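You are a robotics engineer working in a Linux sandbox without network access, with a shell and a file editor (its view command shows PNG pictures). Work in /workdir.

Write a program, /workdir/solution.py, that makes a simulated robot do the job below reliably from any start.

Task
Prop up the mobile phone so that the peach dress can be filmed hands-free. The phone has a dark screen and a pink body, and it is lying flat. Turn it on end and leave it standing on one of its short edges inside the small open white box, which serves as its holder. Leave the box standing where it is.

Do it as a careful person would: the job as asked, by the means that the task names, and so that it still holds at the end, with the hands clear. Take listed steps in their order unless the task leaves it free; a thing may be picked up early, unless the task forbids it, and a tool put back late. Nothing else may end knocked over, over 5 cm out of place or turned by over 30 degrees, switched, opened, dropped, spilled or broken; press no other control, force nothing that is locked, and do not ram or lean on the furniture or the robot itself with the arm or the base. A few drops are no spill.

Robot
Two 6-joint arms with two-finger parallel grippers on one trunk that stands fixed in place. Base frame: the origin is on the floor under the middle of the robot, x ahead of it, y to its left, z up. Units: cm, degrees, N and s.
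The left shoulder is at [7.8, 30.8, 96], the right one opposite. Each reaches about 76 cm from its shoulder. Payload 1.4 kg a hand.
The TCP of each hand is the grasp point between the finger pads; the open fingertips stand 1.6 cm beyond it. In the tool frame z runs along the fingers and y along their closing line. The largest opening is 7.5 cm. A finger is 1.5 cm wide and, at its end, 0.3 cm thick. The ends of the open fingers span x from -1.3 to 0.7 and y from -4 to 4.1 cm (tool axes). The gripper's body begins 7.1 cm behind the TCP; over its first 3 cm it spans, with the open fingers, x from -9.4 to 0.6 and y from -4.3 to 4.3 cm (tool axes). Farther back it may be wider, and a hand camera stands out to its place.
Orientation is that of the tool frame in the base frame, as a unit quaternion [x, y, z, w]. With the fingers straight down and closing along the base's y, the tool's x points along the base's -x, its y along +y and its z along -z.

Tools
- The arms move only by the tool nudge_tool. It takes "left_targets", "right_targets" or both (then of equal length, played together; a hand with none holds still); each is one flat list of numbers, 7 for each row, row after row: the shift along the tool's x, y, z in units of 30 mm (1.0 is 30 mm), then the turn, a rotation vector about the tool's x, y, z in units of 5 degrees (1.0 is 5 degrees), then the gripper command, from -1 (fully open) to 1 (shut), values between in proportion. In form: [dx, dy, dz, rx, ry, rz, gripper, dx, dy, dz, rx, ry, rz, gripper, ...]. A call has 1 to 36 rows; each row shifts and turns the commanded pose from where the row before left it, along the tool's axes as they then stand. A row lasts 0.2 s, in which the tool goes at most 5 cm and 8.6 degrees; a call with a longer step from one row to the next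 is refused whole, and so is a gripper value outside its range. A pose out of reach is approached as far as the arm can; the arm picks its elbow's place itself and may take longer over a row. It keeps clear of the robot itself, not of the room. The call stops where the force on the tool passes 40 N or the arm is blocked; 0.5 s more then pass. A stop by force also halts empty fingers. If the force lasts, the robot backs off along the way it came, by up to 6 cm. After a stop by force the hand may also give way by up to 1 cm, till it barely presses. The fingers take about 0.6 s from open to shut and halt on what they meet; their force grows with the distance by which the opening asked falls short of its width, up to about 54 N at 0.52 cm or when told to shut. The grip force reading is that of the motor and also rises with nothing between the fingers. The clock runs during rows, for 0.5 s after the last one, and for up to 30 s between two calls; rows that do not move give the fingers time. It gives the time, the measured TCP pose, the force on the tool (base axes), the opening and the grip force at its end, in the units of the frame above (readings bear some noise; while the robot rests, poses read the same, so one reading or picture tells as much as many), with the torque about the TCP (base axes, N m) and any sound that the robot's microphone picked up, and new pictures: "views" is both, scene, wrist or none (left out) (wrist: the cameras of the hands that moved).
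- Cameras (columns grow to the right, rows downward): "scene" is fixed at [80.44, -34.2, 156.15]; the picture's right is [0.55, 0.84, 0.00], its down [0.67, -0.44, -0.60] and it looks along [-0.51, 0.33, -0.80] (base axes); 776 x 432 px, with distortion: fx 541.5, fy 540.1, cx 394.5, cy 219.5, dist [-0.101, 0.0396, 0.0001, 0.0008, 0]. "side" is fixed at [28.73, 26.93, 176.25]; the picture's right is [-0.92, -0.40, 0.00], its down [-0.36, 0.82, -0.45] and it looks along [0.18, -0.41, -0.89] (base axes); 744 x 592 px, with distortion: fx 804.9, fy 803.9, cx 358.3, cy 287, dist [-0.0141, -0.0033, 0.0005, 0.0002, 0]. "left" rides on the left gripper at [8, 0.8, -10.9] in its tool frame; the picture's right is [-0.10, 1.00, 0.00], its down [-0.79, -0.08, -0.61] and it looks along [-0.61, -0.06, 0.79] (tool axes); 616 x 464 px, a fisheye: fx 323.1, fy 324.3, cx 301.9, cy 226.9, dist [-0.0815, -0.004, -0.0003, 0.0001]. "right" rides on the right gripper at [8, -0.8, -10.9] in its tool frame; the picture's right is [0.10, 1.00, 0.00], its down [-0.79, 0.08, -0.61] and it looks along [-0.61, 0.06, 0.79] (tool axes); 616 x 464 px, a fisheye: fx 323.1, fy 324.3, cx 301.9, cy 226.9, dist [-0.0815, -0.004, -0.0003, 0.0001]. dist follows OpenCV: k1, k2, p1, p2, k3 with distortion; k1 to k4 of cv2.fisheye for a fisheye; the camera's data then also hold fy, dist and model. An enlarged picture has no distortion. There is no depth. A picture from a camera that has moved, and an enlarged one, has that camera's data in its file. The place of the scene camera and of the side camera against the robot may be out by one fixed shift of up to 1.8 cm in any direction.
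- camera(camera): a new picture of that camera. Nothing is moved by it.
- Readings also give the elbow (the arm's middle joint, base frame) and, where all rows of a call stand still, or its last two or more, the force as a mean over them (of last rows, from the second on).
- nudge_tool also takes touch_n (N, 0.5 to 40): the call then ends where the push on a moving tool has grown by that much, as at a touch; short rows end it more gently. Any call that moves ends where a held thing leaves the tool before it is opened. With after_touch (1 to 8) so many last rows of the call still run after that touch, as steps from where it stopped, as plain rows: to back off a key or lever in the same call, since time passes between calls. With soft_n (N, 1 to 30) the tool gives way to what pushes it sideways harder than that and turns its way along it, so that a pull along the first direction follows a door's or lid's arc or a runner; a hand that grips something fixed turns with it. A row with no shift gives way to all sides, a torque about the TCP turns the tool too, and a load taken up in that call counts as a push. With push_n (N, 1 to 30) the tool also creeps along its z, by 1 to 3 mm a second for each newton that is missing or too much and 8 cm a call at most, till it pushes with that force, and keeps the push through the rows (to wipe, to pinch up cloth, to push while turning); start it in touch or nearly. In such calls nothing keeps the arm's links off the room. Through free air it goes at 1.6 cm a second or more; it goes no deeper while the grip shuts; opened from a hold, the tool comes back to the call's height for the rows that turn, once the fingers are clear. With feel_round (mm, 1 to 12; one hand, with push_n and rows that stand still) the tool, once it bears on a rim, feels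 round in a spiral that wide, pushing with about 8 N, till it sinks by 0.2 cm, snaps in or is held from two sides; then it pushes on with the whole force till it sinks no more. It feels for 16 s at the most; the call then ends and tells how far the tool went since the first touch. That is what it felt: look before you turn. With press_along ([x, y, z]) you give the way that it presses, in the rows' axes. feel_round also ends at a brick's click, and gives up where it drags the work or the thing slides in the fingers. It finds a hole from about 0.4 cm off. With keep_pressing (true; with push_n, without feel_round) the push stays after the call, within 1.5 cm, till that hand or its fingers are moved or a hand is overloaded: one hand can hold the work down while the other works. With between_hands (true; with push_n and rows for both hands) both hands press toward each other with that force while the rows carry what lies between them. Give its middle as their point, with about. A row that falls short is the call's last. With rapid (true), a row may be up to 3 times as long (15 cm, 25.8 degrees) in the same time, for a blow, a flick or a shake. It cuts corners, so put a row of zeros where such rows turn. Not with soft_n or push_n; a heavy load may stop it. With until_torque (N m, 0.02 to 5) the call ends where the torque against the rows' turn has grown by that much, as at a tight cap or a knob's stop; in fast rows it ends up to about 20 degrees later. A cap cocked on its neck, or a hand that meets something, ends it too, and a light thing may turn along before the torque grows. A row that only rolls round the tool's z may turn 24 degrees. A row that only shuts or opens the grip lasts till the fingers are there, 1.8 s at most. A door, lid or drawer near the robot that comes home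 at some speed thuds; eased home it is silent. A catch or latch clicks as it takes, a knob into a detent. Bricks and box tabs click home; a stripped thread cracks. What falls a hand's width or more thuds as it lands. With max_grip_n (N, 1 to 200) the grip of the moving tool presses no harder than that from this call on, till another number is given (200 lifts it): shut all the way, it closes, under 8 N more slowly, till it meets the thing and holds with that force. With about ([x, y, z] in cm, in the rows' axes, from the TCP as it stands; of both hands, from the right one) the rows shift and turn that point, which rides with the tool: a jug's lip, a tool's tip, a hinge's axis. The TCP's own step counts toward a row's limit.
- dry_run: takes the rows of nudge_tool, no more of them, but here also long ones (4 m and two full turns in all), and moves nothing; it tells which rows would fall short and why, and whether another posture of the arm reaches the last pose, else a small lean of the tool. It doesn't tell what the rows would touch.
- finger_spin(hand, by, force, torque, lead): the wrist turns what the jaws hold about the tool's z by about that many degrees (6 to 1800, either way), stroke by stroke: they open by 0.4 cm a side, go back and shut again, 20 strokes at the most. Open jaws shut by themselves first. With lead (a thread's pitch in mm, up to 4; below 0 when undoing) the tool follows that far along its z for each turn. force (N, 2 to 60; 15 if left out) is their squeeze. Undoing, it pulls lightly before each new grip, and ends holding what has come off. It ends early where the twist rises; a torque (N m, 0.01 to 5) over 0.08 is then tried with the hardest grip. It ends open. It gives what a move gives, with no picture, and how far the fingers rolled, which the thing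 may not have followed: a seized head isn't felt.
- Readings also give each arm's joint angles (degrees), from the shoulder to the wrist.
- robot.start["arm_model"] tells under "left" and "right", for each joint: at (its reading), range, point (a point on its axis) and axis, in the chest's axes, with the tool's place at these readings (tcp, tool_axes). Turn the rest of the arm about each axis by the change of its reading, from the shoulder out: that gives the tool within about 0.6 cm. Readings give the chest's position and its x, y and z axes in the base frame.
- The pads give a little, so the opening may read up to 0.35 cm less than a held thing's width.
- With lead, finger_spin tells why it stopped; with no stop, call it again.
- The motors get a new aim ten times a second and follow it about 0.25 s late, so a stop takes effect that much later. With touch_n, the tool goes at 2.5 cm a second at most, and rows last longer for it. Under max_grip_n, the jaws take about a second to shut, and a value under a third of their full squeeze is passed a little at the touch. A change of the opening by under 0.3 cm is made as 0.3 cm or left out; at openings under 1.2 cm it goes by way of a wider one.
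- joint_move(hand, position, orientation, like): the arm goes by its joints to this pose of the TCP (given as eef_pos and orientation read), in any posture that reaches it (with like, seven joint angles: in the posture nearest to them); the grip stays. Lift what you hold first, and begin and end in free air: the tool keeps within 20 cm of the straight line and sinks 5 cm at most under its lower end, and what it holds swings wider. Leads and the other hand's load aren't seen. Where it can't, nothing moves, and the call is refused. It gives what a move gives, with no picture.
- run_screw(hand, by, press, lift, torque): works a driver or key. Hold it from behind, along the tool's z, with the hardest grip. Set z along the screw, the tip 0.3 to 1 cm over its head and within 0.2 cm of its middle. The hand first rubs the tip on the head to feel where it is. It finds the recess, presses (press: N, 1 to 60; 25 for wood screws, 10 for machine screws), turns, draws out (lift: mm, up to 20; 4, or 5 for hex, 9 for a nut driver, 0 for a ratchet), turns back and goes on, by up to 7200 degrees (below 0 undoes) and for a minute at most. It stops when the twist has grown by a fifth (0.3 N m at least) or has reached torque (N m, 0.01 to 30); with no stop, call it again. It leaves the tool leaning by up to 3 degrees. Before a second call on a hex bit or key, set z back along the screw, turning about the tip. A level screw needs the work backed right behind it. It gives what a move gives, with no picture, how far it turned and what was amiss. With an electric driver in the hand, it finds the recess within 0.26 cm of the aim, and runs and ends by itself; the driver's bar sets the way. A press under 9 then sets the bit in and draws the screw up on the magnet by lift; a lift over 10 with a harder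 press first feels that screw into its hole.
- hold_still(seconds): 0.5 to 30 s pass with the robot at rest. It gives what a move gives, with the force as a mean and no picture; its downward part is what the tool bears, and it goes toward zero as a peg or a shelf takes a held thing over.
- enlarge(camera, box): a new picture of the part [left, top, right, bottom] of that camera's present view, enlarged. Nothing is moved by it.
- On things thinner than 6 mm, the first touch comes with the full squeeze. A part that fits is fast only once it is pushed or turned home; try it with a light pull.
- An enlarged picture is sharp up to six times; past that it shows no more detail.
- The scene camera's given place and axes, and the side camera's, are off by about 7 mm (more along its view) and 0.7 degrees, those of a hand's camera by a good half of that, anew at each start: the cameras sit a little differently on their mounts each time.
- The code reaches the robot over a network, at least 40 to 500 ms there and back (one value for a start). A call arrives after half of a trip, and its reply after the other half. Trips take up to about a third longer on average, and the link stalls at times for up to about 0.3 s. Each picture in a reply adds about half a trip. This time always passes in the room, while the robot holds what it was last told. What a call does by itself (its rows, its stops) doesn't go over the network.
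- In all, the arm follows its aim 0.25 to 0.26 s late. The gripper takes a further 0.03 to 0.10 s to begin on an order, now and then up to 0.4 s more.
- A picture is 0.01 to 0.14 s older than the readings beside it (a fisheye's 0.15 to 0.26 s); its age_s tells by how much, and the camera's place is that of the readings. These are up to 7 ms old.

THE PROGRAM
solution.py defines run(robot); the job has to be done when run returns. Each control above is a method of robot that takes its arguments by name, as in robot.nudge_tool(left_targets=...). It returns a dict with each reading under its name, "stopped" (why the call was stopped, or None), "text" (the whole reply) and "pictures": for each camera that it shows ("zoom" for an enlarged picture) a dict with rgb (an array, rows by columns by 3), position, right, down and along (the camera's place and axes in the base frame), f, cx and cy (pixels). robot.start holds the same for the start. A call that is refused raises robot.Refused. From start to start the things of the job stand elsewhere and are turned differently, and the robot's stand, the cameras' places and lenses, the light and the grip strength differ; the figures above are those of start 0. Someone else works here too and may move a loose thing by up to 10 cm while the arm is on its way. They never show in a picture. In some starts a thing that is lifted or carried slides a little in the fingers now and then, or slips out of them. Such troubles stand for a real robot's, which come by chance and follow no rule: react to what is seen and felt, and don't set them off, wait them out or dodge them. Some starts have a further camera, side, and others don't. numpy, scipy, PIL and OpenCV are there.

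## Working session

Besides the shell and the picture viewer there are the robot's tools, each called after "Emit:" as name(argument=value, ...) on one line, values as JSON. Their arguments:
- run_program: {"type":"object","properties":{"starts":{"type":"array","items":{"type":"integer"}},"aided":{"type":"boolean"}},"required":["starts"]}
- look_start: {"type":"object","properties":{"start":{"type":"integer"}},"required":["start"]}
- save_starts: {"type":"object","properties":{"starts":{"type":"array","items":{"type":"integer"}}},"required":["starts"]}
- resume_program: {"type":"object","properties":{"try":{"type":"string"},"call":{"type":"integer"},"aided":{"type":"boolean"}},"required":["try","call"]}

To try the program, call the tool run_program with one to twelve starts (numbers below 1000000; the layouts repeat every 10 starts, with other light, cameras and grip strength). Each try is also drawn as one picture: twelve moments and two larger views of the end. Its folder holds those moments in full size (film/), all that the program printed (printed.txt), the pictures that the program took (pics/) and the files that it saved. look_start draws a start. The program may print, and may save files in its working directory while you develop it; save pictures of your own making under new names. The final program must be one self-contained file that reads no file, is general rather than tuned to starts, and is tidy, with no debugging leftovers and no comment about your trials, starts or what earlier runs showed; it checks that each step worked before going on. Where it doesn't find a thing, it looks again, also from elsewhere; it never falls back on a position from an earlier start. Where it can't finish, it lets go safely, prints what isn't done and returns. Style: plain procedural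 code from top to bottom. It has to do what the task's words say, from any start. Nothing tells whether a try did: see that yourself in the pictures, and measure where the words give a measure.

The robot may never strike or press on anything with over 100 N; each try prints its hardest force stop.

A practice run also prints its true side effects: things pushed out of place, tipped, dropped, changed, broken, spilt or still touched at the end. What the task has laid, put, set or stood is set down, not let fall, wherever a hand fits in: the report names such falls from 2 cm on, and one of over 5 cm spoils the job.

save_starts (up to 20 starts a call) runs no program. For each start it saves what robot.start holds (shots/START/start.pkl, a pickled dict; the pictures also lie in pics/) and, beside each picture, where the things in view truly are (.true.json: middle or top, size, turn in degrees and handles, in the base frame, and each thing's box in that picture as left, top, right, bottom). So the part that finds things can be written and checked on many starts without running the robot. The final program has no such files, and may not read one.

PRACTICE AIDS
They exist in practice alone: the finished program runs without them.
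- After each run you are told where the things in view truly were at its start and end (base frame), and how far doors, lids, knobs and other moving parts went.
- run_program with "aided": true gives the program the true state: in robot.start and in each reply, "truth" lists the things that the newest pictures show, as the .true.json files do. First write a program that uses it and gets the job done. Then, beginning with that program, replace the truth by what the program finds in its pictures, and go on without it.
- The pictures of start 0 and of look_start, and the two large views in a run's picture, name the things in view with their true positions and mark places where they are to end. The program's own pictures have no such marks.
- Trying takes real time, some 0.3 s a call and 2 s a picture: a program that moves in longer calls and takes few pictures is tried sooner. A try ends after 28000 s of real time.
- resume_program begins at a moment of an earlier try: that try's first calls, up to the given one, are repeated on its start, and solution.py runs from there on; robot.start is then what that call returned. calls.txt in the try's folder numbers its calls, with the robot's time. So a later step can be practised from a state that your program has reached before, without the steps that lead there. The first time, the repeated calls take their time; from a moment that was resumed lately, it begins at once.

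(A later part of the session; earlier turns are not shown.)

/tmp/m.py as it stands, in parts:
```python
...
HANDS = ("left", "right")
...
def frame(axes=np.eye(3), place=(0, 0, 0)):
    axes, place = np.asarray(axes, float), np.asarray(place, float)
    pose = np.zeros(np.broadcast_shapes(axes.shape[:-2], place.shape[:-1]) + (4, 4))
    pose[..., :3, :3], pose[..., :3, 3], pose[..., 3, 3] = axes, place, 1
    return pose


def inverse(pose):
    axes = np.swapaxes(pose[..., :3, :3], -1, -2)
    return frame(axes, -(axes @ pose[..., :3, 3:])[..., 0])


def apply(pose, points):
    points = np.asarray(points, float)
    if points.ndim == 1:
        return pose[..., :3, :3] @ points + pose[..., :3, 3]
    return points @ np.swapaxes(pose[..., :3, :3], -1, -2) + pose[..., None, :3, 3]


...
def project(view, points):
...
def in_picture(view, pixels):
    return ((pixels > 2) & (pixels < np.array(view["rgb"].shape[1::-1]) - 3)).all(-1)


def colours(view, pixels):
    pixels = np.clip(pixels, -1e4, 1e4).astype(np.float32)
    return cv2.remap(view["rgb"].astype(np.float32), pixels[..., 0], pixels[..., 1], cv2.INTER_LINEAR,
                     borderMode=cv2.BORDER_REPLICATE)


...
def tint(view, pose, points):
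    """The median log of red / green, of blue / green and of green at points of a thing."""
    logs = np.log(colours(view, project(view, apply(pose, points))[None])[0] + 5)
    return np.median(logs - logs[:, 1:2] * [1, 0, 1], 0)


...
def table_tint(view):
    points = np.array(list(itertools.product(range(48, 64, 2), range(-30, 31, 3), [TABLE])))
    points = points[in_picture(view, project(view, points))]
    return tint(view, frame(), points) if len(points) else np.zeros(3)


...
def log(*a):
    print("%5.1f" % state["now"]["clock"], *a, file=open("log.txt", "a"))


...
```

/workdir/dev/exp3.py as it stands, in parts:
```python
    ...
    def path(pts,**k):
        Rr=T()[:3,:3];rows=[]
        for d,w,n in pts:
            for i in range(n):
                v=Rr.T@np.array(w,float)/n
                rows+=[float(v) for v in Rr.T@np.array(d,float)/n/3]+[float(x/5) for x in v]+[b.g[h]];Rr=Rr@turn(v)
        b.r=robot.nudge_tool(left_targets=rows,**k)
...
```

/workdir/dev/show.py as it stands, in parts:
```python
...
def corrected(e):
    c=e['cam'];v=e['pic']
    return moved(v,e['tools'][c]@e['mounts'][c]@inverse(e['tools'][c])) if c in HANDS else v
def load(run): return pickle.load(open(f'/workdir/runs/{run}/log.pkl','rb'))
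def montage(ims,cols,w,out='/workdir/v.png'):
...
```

```bash
cd /workdir && for s in 20 21; do echo == $s; sed -n '/put /,$p' runs/013_start$s/log.txt | grep -v ' reg\|holding' | sed 's/moved.*//' | cut -c1-150 | head -32; done; cd dev; python3 show.py 2 800 013_start14:-1 013_start6:-2
```

```text
== 20
 65.2 put 2.9 (-12, -9)
 65.2 travel left 2.3 10 6 17
 69.2       TRUE phone [48.3, 16.4, 91.8] 15.0 30
 69.2 watch 0.65 [ 26.18   6.34 110.73] [ 1.61 -2.68  1.18]
 69.2 travel right -0.3 6 0 28
 75.7       TRUE phone [41.2, -23.9, 101.7] 2.0 84
 75.7  rel 0.49 centre [-3.65  2.15 16.92] true [-3.61  1.89 16.9 ] tilt 84 foot [-2.88  2.1   9.56] up [-0.1   0.01  0.99] 
 75.7   height 14.1 miss [ 2.88 -2.1   0.  ] 3.4 [5.9, -1.1, -0.5]
 79.1       TRUE phone [43.6, -25.3, 98.9] -4.0 80
 79.1  rel 0.48 centre [-1.21  0.33 14.05] true [-1.28  0.37 14.  ] tilt 80 foot [0.01 0.11 6.75] up [-0.16  0.03  0.99] 
 79.1   height 11.3 miss [-0.01 -0.11 -0.  ] 0.7 [0.6, 0.4, 0.3]
 82.3       TRUE phone [43.9, -25.4, 94.8] -5.0 80
 82.3  rel 0.48 centre [-1.1   0.43 10.03] true [-0.99  0.25  9.9 ] tilt 80 foot [0.12 0.23 2.74] up [-0.17  0.03  0.99] 
 82.3   height 7.3 miss [-0.18 -0.23 -0.  ] 0.9 [-0.6, 0.3, -0.8]
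 85.3       TRUE phone [43.9, -25.5, 90.8] -7.0 81
 85.3  rel 0.44 centre [-0.96  0.03  6.06] true [-0.99  0.15  6.  ] tilt 81 foot [ 0.14 -0.3  -1.25] up [-0.15  0.04  0.99] 
 85.3   height 3.3 miss [-0.31  0.3   0.  ] 0.8 [0.2, -0.7, 0.2]
 88.1       TRUE phone [43.8, -25.2, 88.3] 1.0 80
 88.1  rel 0.50 centre [-0.94  0.59  3.71] true [-1.08  0.46  3.6 ] tilt 80 foot [ 0.45  0.49 -3.56] up [-0.19  0.01  0.98] 
 88.1   height 1.0 miss [-0.69 -0.49  0.  ] 2.7 [2.2, -1.3, 4.5]
 90.4  rel 0.45 centre [-0.88  0.58  3.72] true [-0.98  0.45  3.5 ] tilt 80 foot [ 0.45  0.6  -3.56] up [-0.18 -0.    0.98] 
 90.4   height 1.0 miss [-0.69 -0.6  -0.  ] 2.6 [1.0, -2.8, 6.9]
 92.6  rel 0.42 centre [-0.74  0.52  3.73] true [-0.98  0.45  3.5 ] tilt 80 foot [ 0.67  0.51 -3.54] up [-0.19  0.    0.98] 
 92.6   height 1.0 miss [-0.91 -0.51 -0.  ] 2.8 [1.0, -3.4, 8.5]
 94.8  rel 0.45 centre [-0.82  0.55  3.66] true [-0.98  0.35  3.4 ] tilt 80 foot [ 0.47  0.48 -3.62] up [-0.17  0.01  0.98] 
 94.8   height 0.9 miss [-0.7  -0.48  0.  ] 2.0 [2.3, -2.3, 10.5]
 96.9  rel 0.45 centre [-0.71  0.53  3.66] true [-0.98  0.35  3.4 ] tilt 80 foot [ 0.7   0.48 -3.6 ] up [-0.19  0.01  0.98] 
 96.9   height 0.9 miss [-0.93 -0.48  0.  ] 2.6 [0.4, -2.3, 12.1]
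 99.1  rel 0.42 centre [-0.71  0.52  3.63] true [-0.98  0.35  3.4 ] tilt 80 foot [ 0.67  0.39 -3.64] up [-0.19  0.02  0.98] 
 99.1   height 0.9 miss [-0.91 -0.39 -0.  ] 2.1 [0.6, -1.6, 15.1]
101.3  rel 0.44 centre [-0.71  0.52  3.62] true [-0.98  0.35  3.3 ] tilt 80 foot [ 0.65  0.36 -3.66] up [-0.18  0.02  0.98] 
101.3   height 0.9 miss [-0.89 -0.36 -0.  ] 1.9 [-0.1, -0.5, 17.0]
== 21
 55.1 put 3.4 (180, -4)
 55.1 travel left 1.8 0 0 27
 60.9       TRUE phone [44.9, 18.5, 92.4] 12.0 30
 60.9 watch 0.15 [ 26.25  18.15 110.03] [ 0.27  0.96 -3.52]
 60.9 travel right -0.3 6 0 26
 66.6       TRUE phone [39.3, -20.4, 98.7] -22.0 84
 66.6  rel 0.44 centre [ 1.98 -1.2  10.65] true [ 1.75 -0.39 13.9 ] tilt 84 foot [ 1.75 -1.92  3.29] up [0.03 0.1  0.99] 
 66.6   height 7.8 miss [-1.58  1.92  0.  ] 6.0 [2.7, -1.1, 0.5]
 68.6       TRUE phone [39.8, -21.6, 95.2] -47.0 82
 68.6       TRUE small gift box [40.7, -21.9, 84.8] 166.0 0
 68.6  rel 0.55 centre [ 1.15 -1.11  5.9 ] true [ 0.95 -0.07 10.4 ] tilt 82 foot [ 0.46 -1.07 -1.46] up [ 0.09 -0.01  1.  ] 
 68.6   height 3.1 miss [0.24 1.07 0.  ] 1.7 [2.2, -1.1, 0.0]
 70.5       TRUE phone [39.1, -22.4, 92.3] -51.0 83
 70.5       TRUE small gift box [40.5, -22.7, 84.8] 167.0 0
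 70.5  rel 0.49 centre [1.65 0.09 2.98] true [1.43 0.02 7.5 ] tilt 83 foot [ 1.04  0.28 -4.4 ] up [ 0.08 -0.03  1.  ] 
 70.5   height 0.2 miss [-0.02 -0.28  0.  ] 2.0 [2.6, 0.2, 0.6]
 76.3       TRUE phone [37.9, -24.4, 87.8] -7.0 79
 76.3       TRUE small gift box [39.9, -24.0, 84.8] 173.0 0
```

View /workdir/v.png

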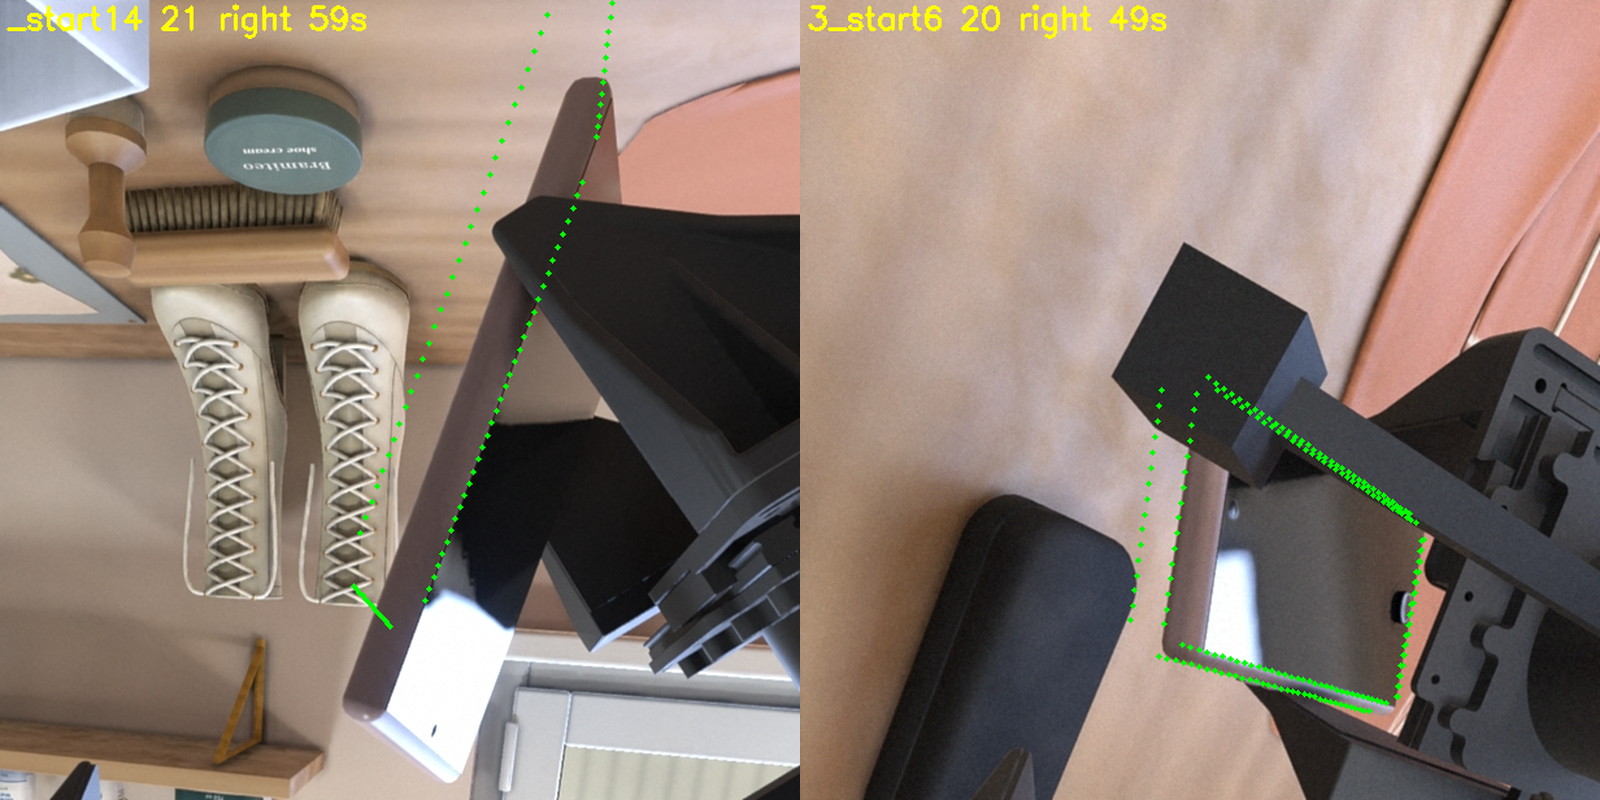

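```bash
cd /workdir && diff runs/007_start7/solution.py runs/010_start7/solution.py | head -70 | cut -c1-170; cd dev; python3 - <<'E'
from show import *
L=load('013_start21')
for e in L[14:]: print(e['n'],e['cam'],round(e['clock'],1),end='; ')
E
```

```text
270c270
<         ways_down.append((min(joints(hand, poses)[1].min() / 3 - 2, 4) - (roll - 10) / 8, roll))
---
>         ways_down.append((min(joints(hand, poses)[1].min() / 3 - 2, 4) - (roll - 10) / 4, roll))
273c273
<         grips.append((min(joints(hand, pose)[1] / 3 + 1, room(arm_balls(hand, pose), box, TABLE - 1), 4) - roll / 20, roll))
---
>         grips.append((min(joints(hand, pose)[1] / 3 + 1, room(arm_balls(hand, pose), box, TABLE - 1), 4) - roll / 6, roll))
281c281
<     for hand, along, tilt, flip in itertools.product(HANDS, (-2.5, -0.5), (-30, -15, 0, 10, 20, 30, 40, 48), (1, -1)):
---
>     for hand, along, tilt, flip in itertools.product(HANDS, (-2.5, -0.5), (-30, -15, 0, 10, 20, 30, 38), (1, -1)):
285c285
<             merit += 0.5 * (best_meeting(hand, grasp, phone @ grasp, box, meetings)[0] - 4)
---
>             merit += 0.3 * (best_meeting(hand, grasp, phone @ grasp, box, meetings)[0] - 4)
755a756,761
>         if phone is not None and tip_heights(phone, tool(hand))[1] < -0.3:
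>             home = straddle_path(hand, phone, grasp, slant, roll)[-1]
>             if tip_heights(phone, tool(hand))[1] > tip_heights(phone, home)[1] + 0.4:
>                 follow(hand, [home], pace=0.4)
>                 phone = see_phone(hand, phone, 0.7, 2)
>                 log(" deeper", phone is not None and tip_heights(phone, tool(hand)))  #D
14 scene 29.9; 15 side 29.9; 16 scene 29.9; 17 side 29.9; 18 left 29.9; 19 left 37.8; 20 right 45.5; 21 right 45.5; 22 left 51.2; 23 left 60.9; 24 scene 66.6; 25 side 66.6; 26 scene 68.6; 27 side 68.6; 28 scene 70.5; 29 side 70.5; 30 scene 76.3; 31 side 76.3; 
```

```bash
cd /workdir/dev; python3 show.py 3 600 013_start21:23,24,25,22,26,27
```

```text
(no output)
```

View /workdir/v.png

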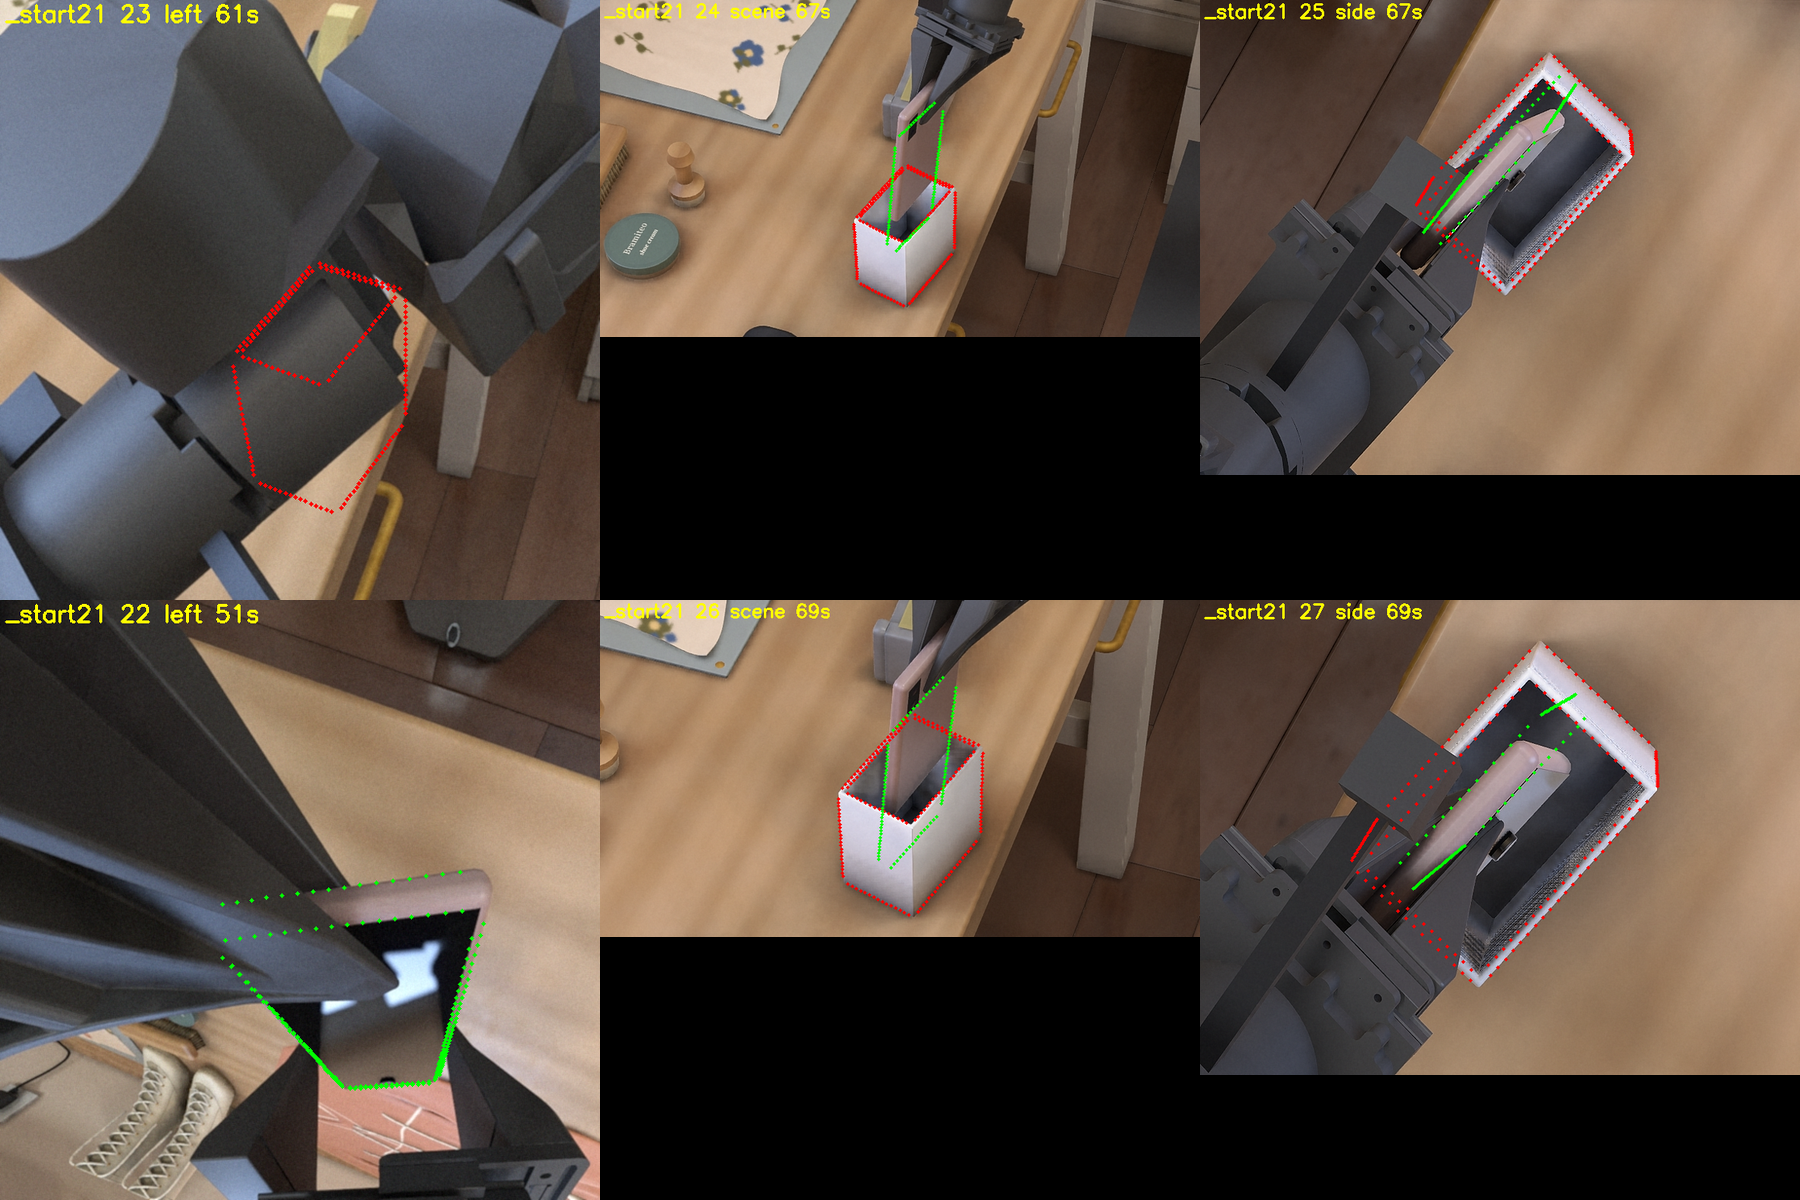

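```bash
cd /workdir/dev; cat > /tmp/c1.py <<'E'
import sys;sys.path.insert(0,'/workdir/dev')
from show import *
import json,glob,os
def startview(run,cam):
    j=json.load(open(f'/workdir/runs/{run}/pics/000_{cam}.json'))
    v={k:(np.array(x) if isinstance(x,list) else x) for k,x in j.items()}
    v['rgb']=np.array(Image.open(f'/workdir/runs/{run}/pics/000_{cam}.png').convert('RGB'));return v
def chroma(c):
    l=np.log(c+5);return np.stack([l[...,0]-l[...,1],l[...,2]-l[...,1],l[...,1]],-1)
def body(view,model,pose,d):
    E=model(apply(inverse(pose),view['position']))
    P=apply(pose,E[:,:3]+E[:,6:9]*np.where(E[:,9:]>0,d,-d))
    px=project(view,P);ok=in_picture(view,px)
    return chroma(colours(view,px[ok][None])[0])
if __name__=='__main__':
  for d in sorted(glob.glob('/workdir/runs/01[023]_*')):
    run=os.path.basename(d);L=load(run);s=run[1:3]+'/'+run[9:].ljust(2)
    for cam in ('scene','side','left','right'):
        t=table_tint(startview(run,cam));A=[];B=[]
        for e in L:
            if e['cam']==cam:
                v=corrected(e)
                for f in e.get('fits',[]):
                    (B if f.get('box') else A).append(body(v,box_edges if f.get('box') else phone_edges,f['pose'],0.14)-t)
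        s+=' | %s T%5.2f%5.2f'%(cam[:2],*t[:2])
        for Z_ in (A,B):
            if Z_: 
                m=np.median(np.vstack(Z_),0); s+=' %s%5.2f%5.2f'%('P' if Z_ is A else 'B',*m[:2])
            else: s+=' '*12
    print(s)
E
python3 /tmp/c1.py
```

```text
10/0  | sc T 0.17 5.06 P-0.08-4.97 B-0.15-4.98 | si T 0.17 4.90 P-0.07-4.83 B-0.16-4.83 | le T 0.16 4.65 P-0.04-4.60 B-0.14-4.60 | ri T 0.13 5.16 P 0.06-5.23            
10/11 | sc T 0.18 5.10                         | si T 0.15 5.19                         | le T 0.17 4.91 P-0.03-4.94             | ri T 0.14 5.17                        
10/13 | sc T 0.17 4.94 P-0.07-4.84 B-0.20-4.82 | si T 0.16 4.99 P-0.14-4.97 B-0.13-4.98 | le T 0.10 4.29 P 0.01-4.25 B-0.10-4.24 | ri T 0.08 4.28 P 0.07-4.31            
10/15 | sc T 0.20 4.96 P-0.03-4.88 B-0.20-4.87 | si T 0.21 4.85 P-0.17-4.78 B-0.21-4.75 | le T 0.21 4.49 P 0.02-4.50 B-0.12-4.46 | ri T 0.08 4.13 P 0.07-4.13            
10/16 | sc T 0.15 4.97 P-0.09-4.86 B-0.17-4.86 | si T 0.32 5.07 P-0.14-5.12 B-0.17-5.11 | le T 0.16 4.87 P-0.03-4.87 B-0.19-4.75 | ri T 0.12 5.18 P 0.08-5.20            
10/18 | sc T 0.15 5.08 P-0.07-5.00 B-0.15-4.99 | si T 0.22 5.10 P-0.14-5.05 B-0.17-5.05 | le T 0.10 4.07 P 0.02-4.02 B-0.09-4.00 | ri T 0.10 5.12 P 0.08-5.16            
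10/2  | sc T 0.15 5.10 P-0.14-5.00 B-0.17-5.02 | si T 0.16 5.12 P-0.12-5.07 B-0.18-5.05 | le T 0.11 4.25 P 0.02-4.23 B-0.07-4.21 | ri T 0.12 5.09 P 0.05-5.15            
10/7  | sc T 0.19 5.02 P-0.03-4.97 B-0.16-4.96 | si T 0.15 5.03 P-0.11-5.05 B-0.14-5.03 | le T 0.10 4.76 P 0.00-4.71 B-0.11-4.67 | ri T 0.10 5.01 P 0.04-5.03            
12/11 | sc T 0.18 5.10                         | si T 0.15 5.19 P-0.08-5.10 B-0.17-5.09 | le T 0.17 4.91 P-0.03-4.93 B-0.14-4.89 | ri T 0.14 5.17 P 0.03-5.13            
12/14 | sc T 0.19 4.97                         | si T 0.19 4.89                         | le T 0.16 4.49 P 0.02-4.55             | ri T 0.12 5.10                        
12/20 | sc T 0.18 4.90                         | si T 0.17 5.07 P-0.04-5.03 B-0.16-5.01 | le T 0.15 4.53 P-0.02-4.53 B-0.15-4.48 | ri T 0.19 5.04 P 0.03-5.11            
12/22 | sc T 0.17 5.14                         | si T 0.15 4.95                         | le T 0.16 4.95 P-0.01-4.95             | ri T 0.10 4.99                        
12/4  | sc T 0.16 5.11                         | si T 0.06 4.70                         | le T 0.13 4.45 P 0.03-4.44             | ri T 0.14 5.10 P-0.06-5.08            
12/6  | sc T 0.19 4.96                         | si T 0.13 5.13                         | le T 0.16 4.89 P-0.03-4.92             | ri T 0.14 5.18                        
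13/14 | sc T 0.19 4.97                         | si T 0.19 4.89                         | le T 0.16 4.49 P 0.02-4.56             | ri T 0.12 5.10 P 0.03-5.15            
13/20 | sc T 0.18 4.90 P-0.15-4.81 B-0.17-4.80 | si T 0.17 5.07 P-0.05-5.03 B-0.17-5.01 | le T 0.15 4.53 P-0.02-4.53 B-0.13-4.48 | ri T 0.19 5.04 P 0.01-5.05            
13/21 | sc T 0.20 4.99 P-0.03-4.97 B-0.14-5.00 | si T 0.18 5.04 P-0.05-4.99 B-0.15-5.00 | le T 0.12 4.93 P-0.01-4.95 B-0.09-4.97 | ri T 0.14 5.07 P 0.03-5.08            
13/22 | sc T 0.17 5.14                         | si T 0.15 4.95                         | le T 0.16 4.95 P-0.00-4.96             | ri T 0.10 4.99                        
13/4  | sc T 0.16 5.11 P-0.13-4.99 B-0.17-4.98 | si T 0.06 4.70 P 0.01-4.69 B-0.00-4.69 | le T 0.13 4.45 P 0.03-4.44 B-0.09-4.38 | ri T 0.14 5.10 P-0.02-5.14            
13/6  | sc T 0.19 4.96                         | si T 0.13 5.13                         | le T 0.16 4.89 P-0.02-4.92             | ri T 0.14 5.18 P-0.06-5.16            
```

```bash
cd /workdir/dev; sed -i 's/t=table_tint(startview(run,cam));/t=table_tint(startview(run,cam))[[0,2,1]];/; s/f\[.pose.\],0.14)-t)/f["pose"],0.14))/' /tmp/c1.py; python3 /tmp/c1.py | grep -v '^1[02]/1[14] \|^1./22\|^12/6'
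```

```text
10/0  | sc T 0.17-0.17 P 0.10 0.09 B 0.03 0.09 | si T 0.17-0.16 P 0.10 0.07 B 0.01 0.07 | le T 0.16-0.11 P 0.12 0.04 B 0.02 0.05 | ri T 0.13-0.07 P 0.19-0.07            
10/13 | sc T 0.17-0.17 P 0.10 0.10 B-0.03 0.12 | si T 0.16-0.12 P 0.01 0.01 B 0.02 0.01 | le T 0.10-0.02 P 0.11 0.04 B-0.00 0.06 | ri T 0.08-0.00 P 0.15-0.03            
10/15 | sc T 0.20-0.21 P 0.17 0.08 B 0.00 0.10 | si T 0.21-0.16 P 0.04 0.07 B 0.00 0.10 | le T 0.21-0.04 P 0.22-0.01 B 0.09 0.02 | ri T 0.08 0.01 P 0.14 0.01            
10/16 | sc T 0.15-0.16 P 0.07 0.11 B-0.02 0.11 | si T 0.32-0.24 P 0.19-0.05 B 0.15-0.04 | le T 0.16-0.14 P 0.13-0.01 B-0.03 0.12 | ri T 0.12-0.03 P 0.19-0.02            
10/18 | sc T 0.15-0.16 P 0.08 0.08 B 0.00 0.09 | si T 0.22-0.20 P 0.07 0.06 B 0.04 0.05 | le T 0.10 0.00 P 0.12 0.06 B 0.01 0.07 | ri T 0.10-0.03 P 0.17-0.04            
10/2  | sc T 0.15-0.16 P 0.01 0.10 B-0.02 0.08 | si T 0.16-0.16 P 0.05 0.05 B-0.02 0.07 | le T 0.11-0.03 P 0.13 0.02 B 0.05 0.04 | ri T 0.12-0.03 P 0.17-0.06            
10/7  | sc T 0.19-0.21 P 0.16 0.05 B 0.03 0.06 | si T 0.15-0.13 P 0.04-0.01 B 0.02 0.01 | le T 0.10-0.04 P 0.11 0.05 B-0.01 0.10 | ri T 0.10-0.01 P 0.13-0.02            
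12/20 | sc T 0.18-0.19                         | si T 0.17-0.14 P 0.13 0.04 B 0.01 0.06 | le T 0.15-0.11 P 0.13 0.00 B 0.00 0.05 | ri T 0.19-0.08 P 0.22-0.08            
12/4  | sc T 0.16-0.14                         | si T 0.06 0.01                         | le T 0.13-0.01 P 0.16 0.01             | ri T 0.14-0.09 P 0.07 0.02            
13/14 | sc T 0.19-0.18                         | si T 0.19-0.17                         | le T 0.16-0.09 P 0.18-0.07             | ri T 0.12-0.08 P 0.15-0.05            
13/20 | sc T 0.18-0.19 P 0.02 0.09 B 0.00 0.10 | si T 0.17-0.14 P 0.12 0.04 B 0.00 0.06 | le T 0.15-0.11 P 0.13 0.01 B 0.02 0.05 | ri T 0.19-0.08 P 0.20-0.01            
13/21 | sc T 0.20-0.21 P 0.17 0.02 B 0.05-0.01 | si T 0.18-0.16 P 0.13 0.05 B 0.03 0.04 | le T 0.12-0.10 P 0.12-0.02 B 0.04-0.04 | ri T 0.14-0.06 P 0.17-0.01            
13/4  | sc T 0.16-0.14 P 0.03 0.12 B-0.01 0.13 | si T 0.06 0.01 P 0.06 0.01 B 0.05 0.01 | le T 0.13-0.01 P 0.17 0.01 B 0.05 0.07 | ri T 0.14-0.09 P 0.12-0.03            
13/6  | sc T 0.19-0.16                         | si T 0.13-0.12                         | le T 0.16-0.14 P 0.14-0.03             | ri T 0.14-0.08 P 0.08 0.02            
```

```bash
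cd /workdir/dev; cat > /tmp/c2.py <<'E'
import sys;sys.path.insert(0,'/workdir/dev')
from show import *
ims=[]
for a in sys.argv[1:]:
    run,idx=a.split(':');L=load(run)
    for i in idx.split(','):
        rgb=L[int(i)]['pic']['rgb'];l=np.log(cv2.GaussianBlur(rgb.astype(np.float32),(0,0),1.2)+5)
        r,b=l[...,0]-l[...,1],l[...,2]-l[...,1]
        sg=lambda x:1/(1+np.exp(-x))
        w=sg((r+b-0.09)/0.02)*sg((r-0.06)/0.02)*sg((0.33-r)/0.03)*sg((l[...,1]-np.log(45))/0.15)
        S=lambda x:cv2.resize(x,(400,400))
        ims+= [S(rgb),S(np.dstack([w*255]*3).astype(np.uint8))]
montage(ims,6,300)
E
python3 /tmp/c2.py 013_start21:24,27,21 013_start14:21 013_start6:20 010_start16:-1,-2,-3 010_start2:-1,-2,-3 013_start4:-1,-2,-3 010_start15:-1,-2,-3 012_start4:18
```

```text
(no output)
```

View /workdir/v.png

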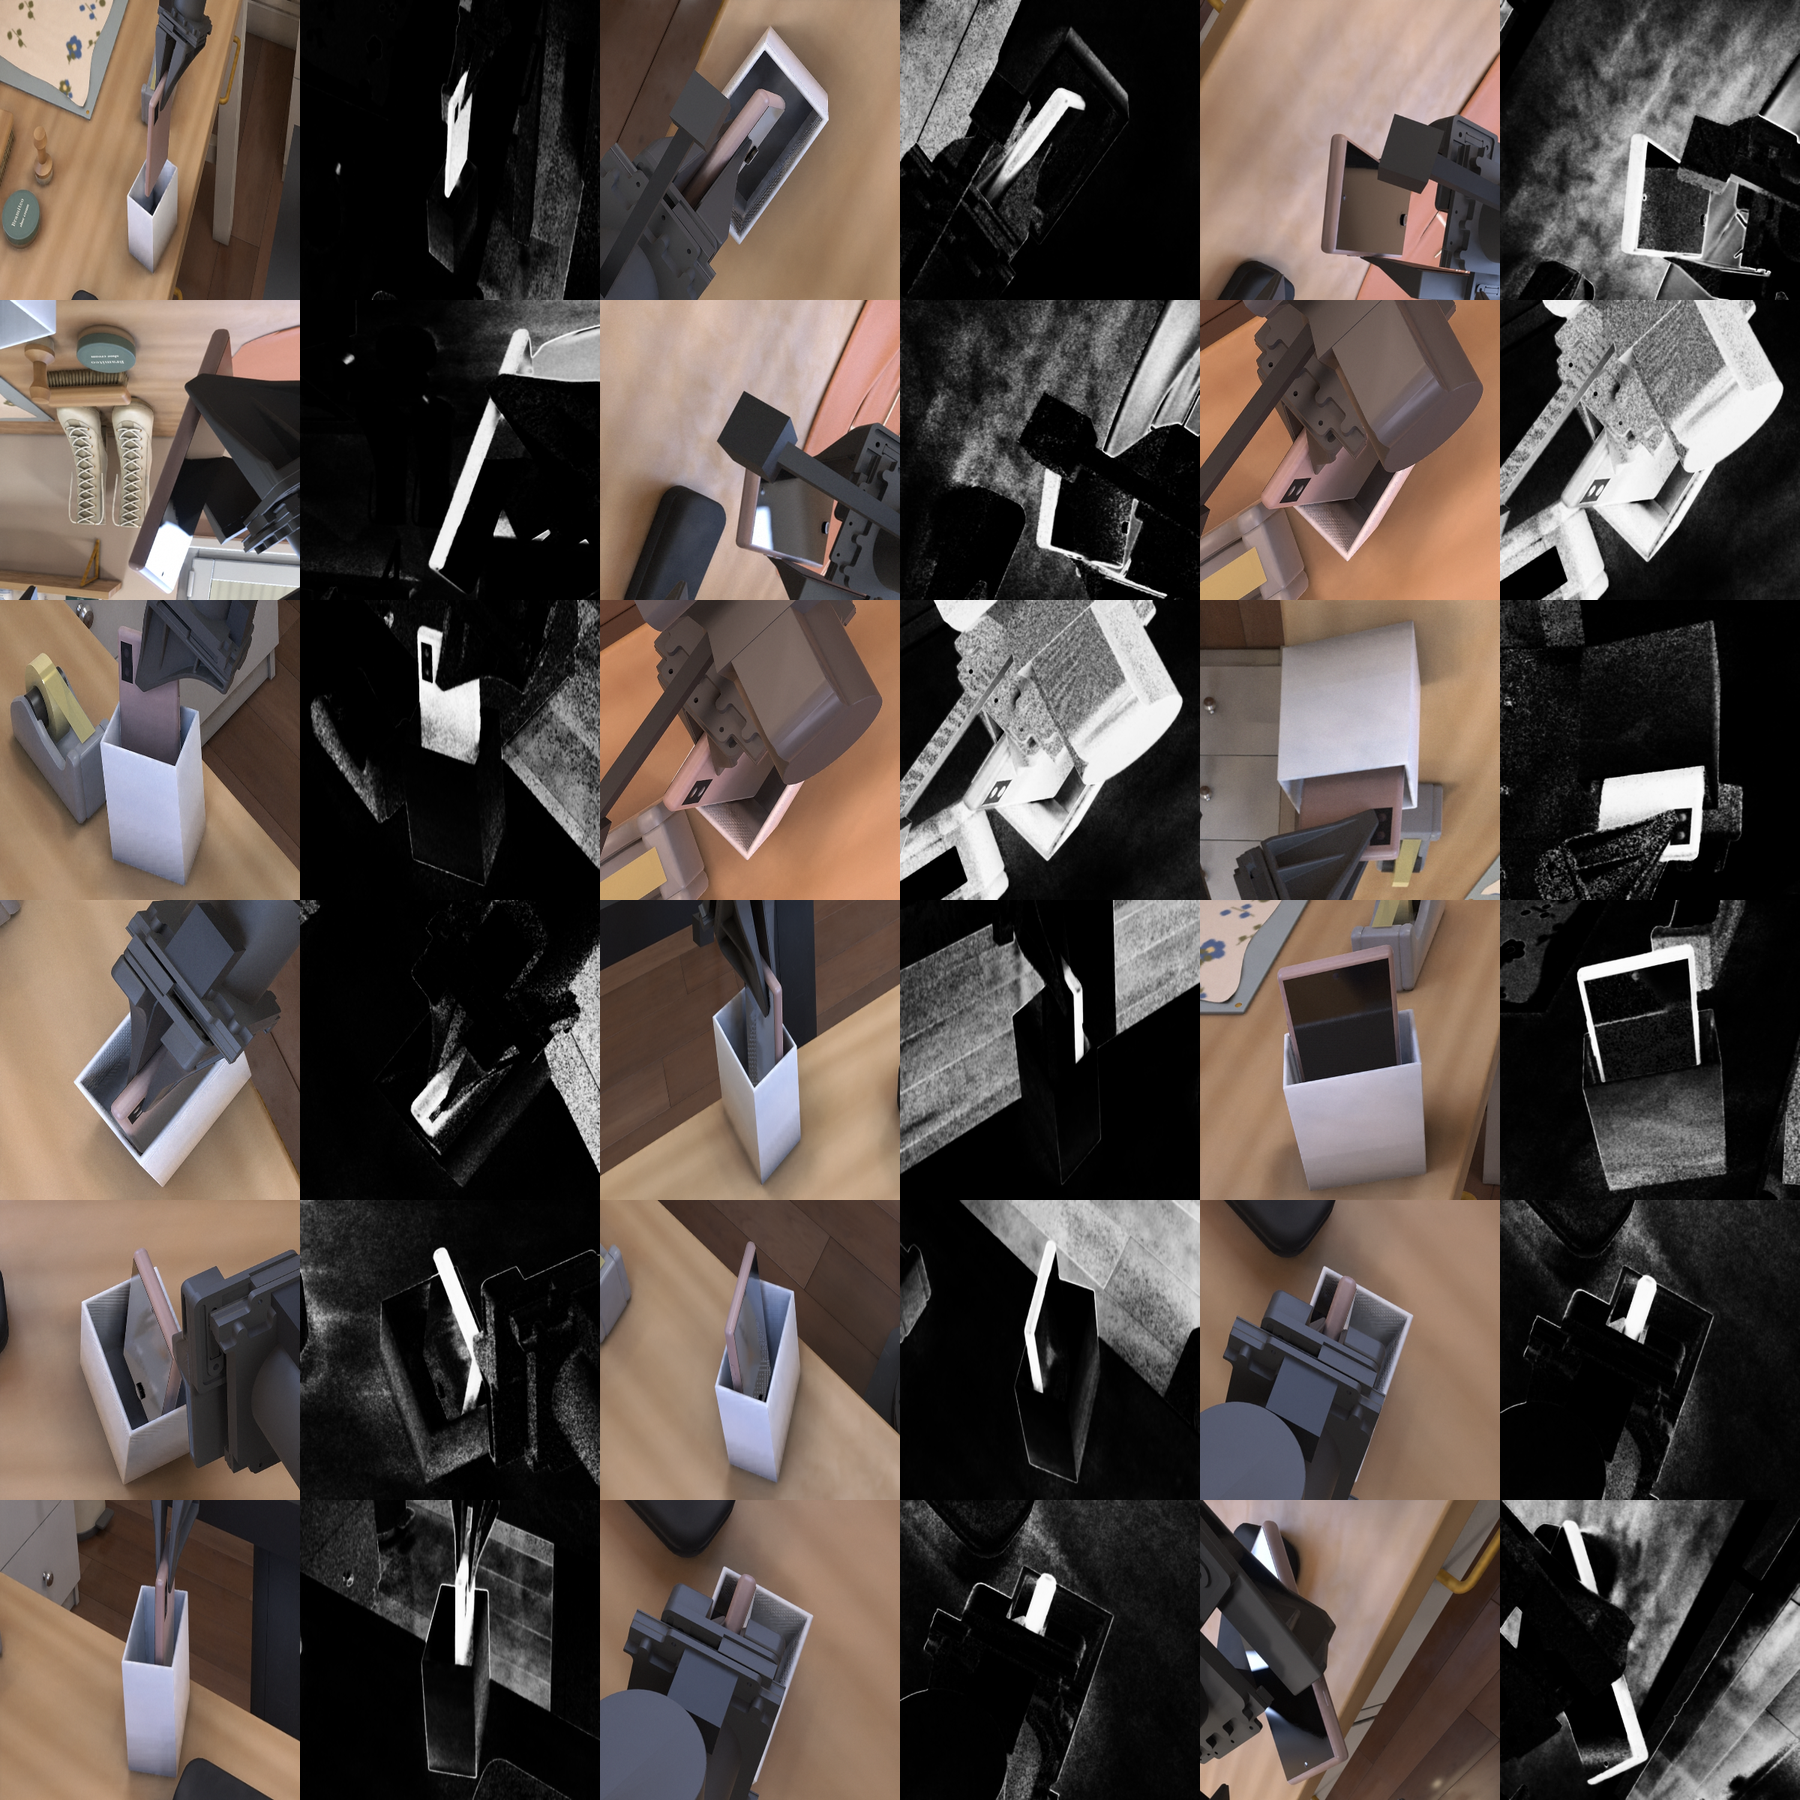

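```bash
cd /workdir/dev; cat > /tmp/c3.py <<'E'
import sys;sys.path.insert(0,'/workdir/dev')
from show import *
ims=[]
for s in range(20):
    st=pickle.load(open(f'/workdir/shots/{s}/start.pkl','rb'));o='%2d'%s
    for cam in ('scene','side','left','right'):
        v=st['pictures'][cam]
        if cam in HANDS:
            y0=v['position'][1]
            P=np.array(list(itertools.product(np.arange(46,60,1.),np.arange(y0-20,y0+20,1.),[80])))
        else: P=np.array(list(itertools.product(range(48, 64, 2), range(-30, 31, 3), [80])))
        P=P[in_picture(v,project(v,P))]
        t=tint(v,frame(),P);o+=' | %5.2f %5.2f %.1f'%(t[0],t[2],t[1])
        if s in(0,3,4,16) and cam in HANDS:
            im=v['rgb'].copy()
            for u in project(v,P[::7]): cv2.circle(im,tuple(u.astype(int).tolist()),1,(0,255,0),-1)
            ims.append(im)
    print(o)
montage(ims,4,400)
E
python3 /tmp/c3.py
```

```text
 0 |  0.17 -0.17 5.1 |  0.17 -0.16 4.9 |  0.12 -0.03 5.2 |  0.12 -0.05 5.1
 1 |  0.17 -0.15 5.1 |  0.20 -0.17 5.1 |  0.08 -0.01 4.2 |  0.15 -0.06 4.8
 2 |  0.15 -0.16 5.1 |  0.16 -0.16 5.1 |  0.13 -0.05 4.5 |  0.10 -0.02 5.0
 3 |  0.16 -0.16 5.0 |  0.17 -0.12 5.0 |  0.09  0.00 4.3 |  0.13 -0.03 4.9
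 4 |  0.16 -0.14 5.1 |  0.06  0.01 4.7 |  0.14 -0.02 4.1 |  0.16 -0.12 4.8
 5 |  0.19 -0.20 5.1 |  0.15 -0.13 5.0 |  0.07 -0.00 4.1 |  0.11 -0.03 5.1
 6 |  0.19 -0.16 5.0 |  0.13 -0.12 5.1 |  0.10 -0.01 5.2 |  0.10 -0.03 5.0
 7 |  0.19 -0.21 5.0 |  0.15 -0.13 5.0 |  0.09 -0.01 5.2 |  0.09  0.00 4.9
 8 |  0.16 -0.17 5.1 |  0.17 -0.15 5.2 |  0.11 -0.04 5.2 |  0.08 -0.01 5.2
 9 |  0.18 -0.18 5.1 |  0.16 -0.12 5.2 |  0.09  0.01 4.2 |  0.12 -0.04 4.8
10 |  0.15 -0.11 5.0 |  0.16 -0.18 5.1 |  0.10 -0.03 5.3 |  0.13 -0.04 5.0
11 |  0.18 -0.19 5.1 |  0.15 -0.15 5.2 |  0.11 -0.04 5.3 |  0.11 -0.01 5.0
12 |  0.20 -0.21 5.0 |  0.15 -0.09 5.0 |  0.14 -0.06 5.1 |  0.08 -0.02 4.6
13 |  0.17 -0.17 4.9 |  0.16 -0.12 5.0 |  0.10 -0.02 4.2 |  0.10 -0.01 5.0
14 |  0.19 -0.18 5.0 |  0.19 -0.17 4.9 |  0.17 -0.10 4.1 |  0.14 -0.13 4.9
15 |  0.20 -0.21 5.0 |  0.21 -0.16 4.8 |  0.20 -0.04 4.1 |  0.08  0.01 4.9
16 |  0.15 -0.16 5.0 |  0.32 -0.24 5.1 |  0.10 -0.02 5.2 |  0.09  0.01 5.1
17 |  0.15 -0.15 5.1 |  0.14 -0.14 5.1 |  0.08  0.06 5.2 |  0.04  0.03 5.1
18 |  0.15 -0.16 5.1 |  0.22 -0.20 5.1 |  0.12 -0.02 4.1 |  0.06 -0.00 4.9
19 |  0.13 -0.14 5.1 |  0.16 -0.12 5.1 |  0.14 -0.05 4.1 |  0.11 -0.03 4.8
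```

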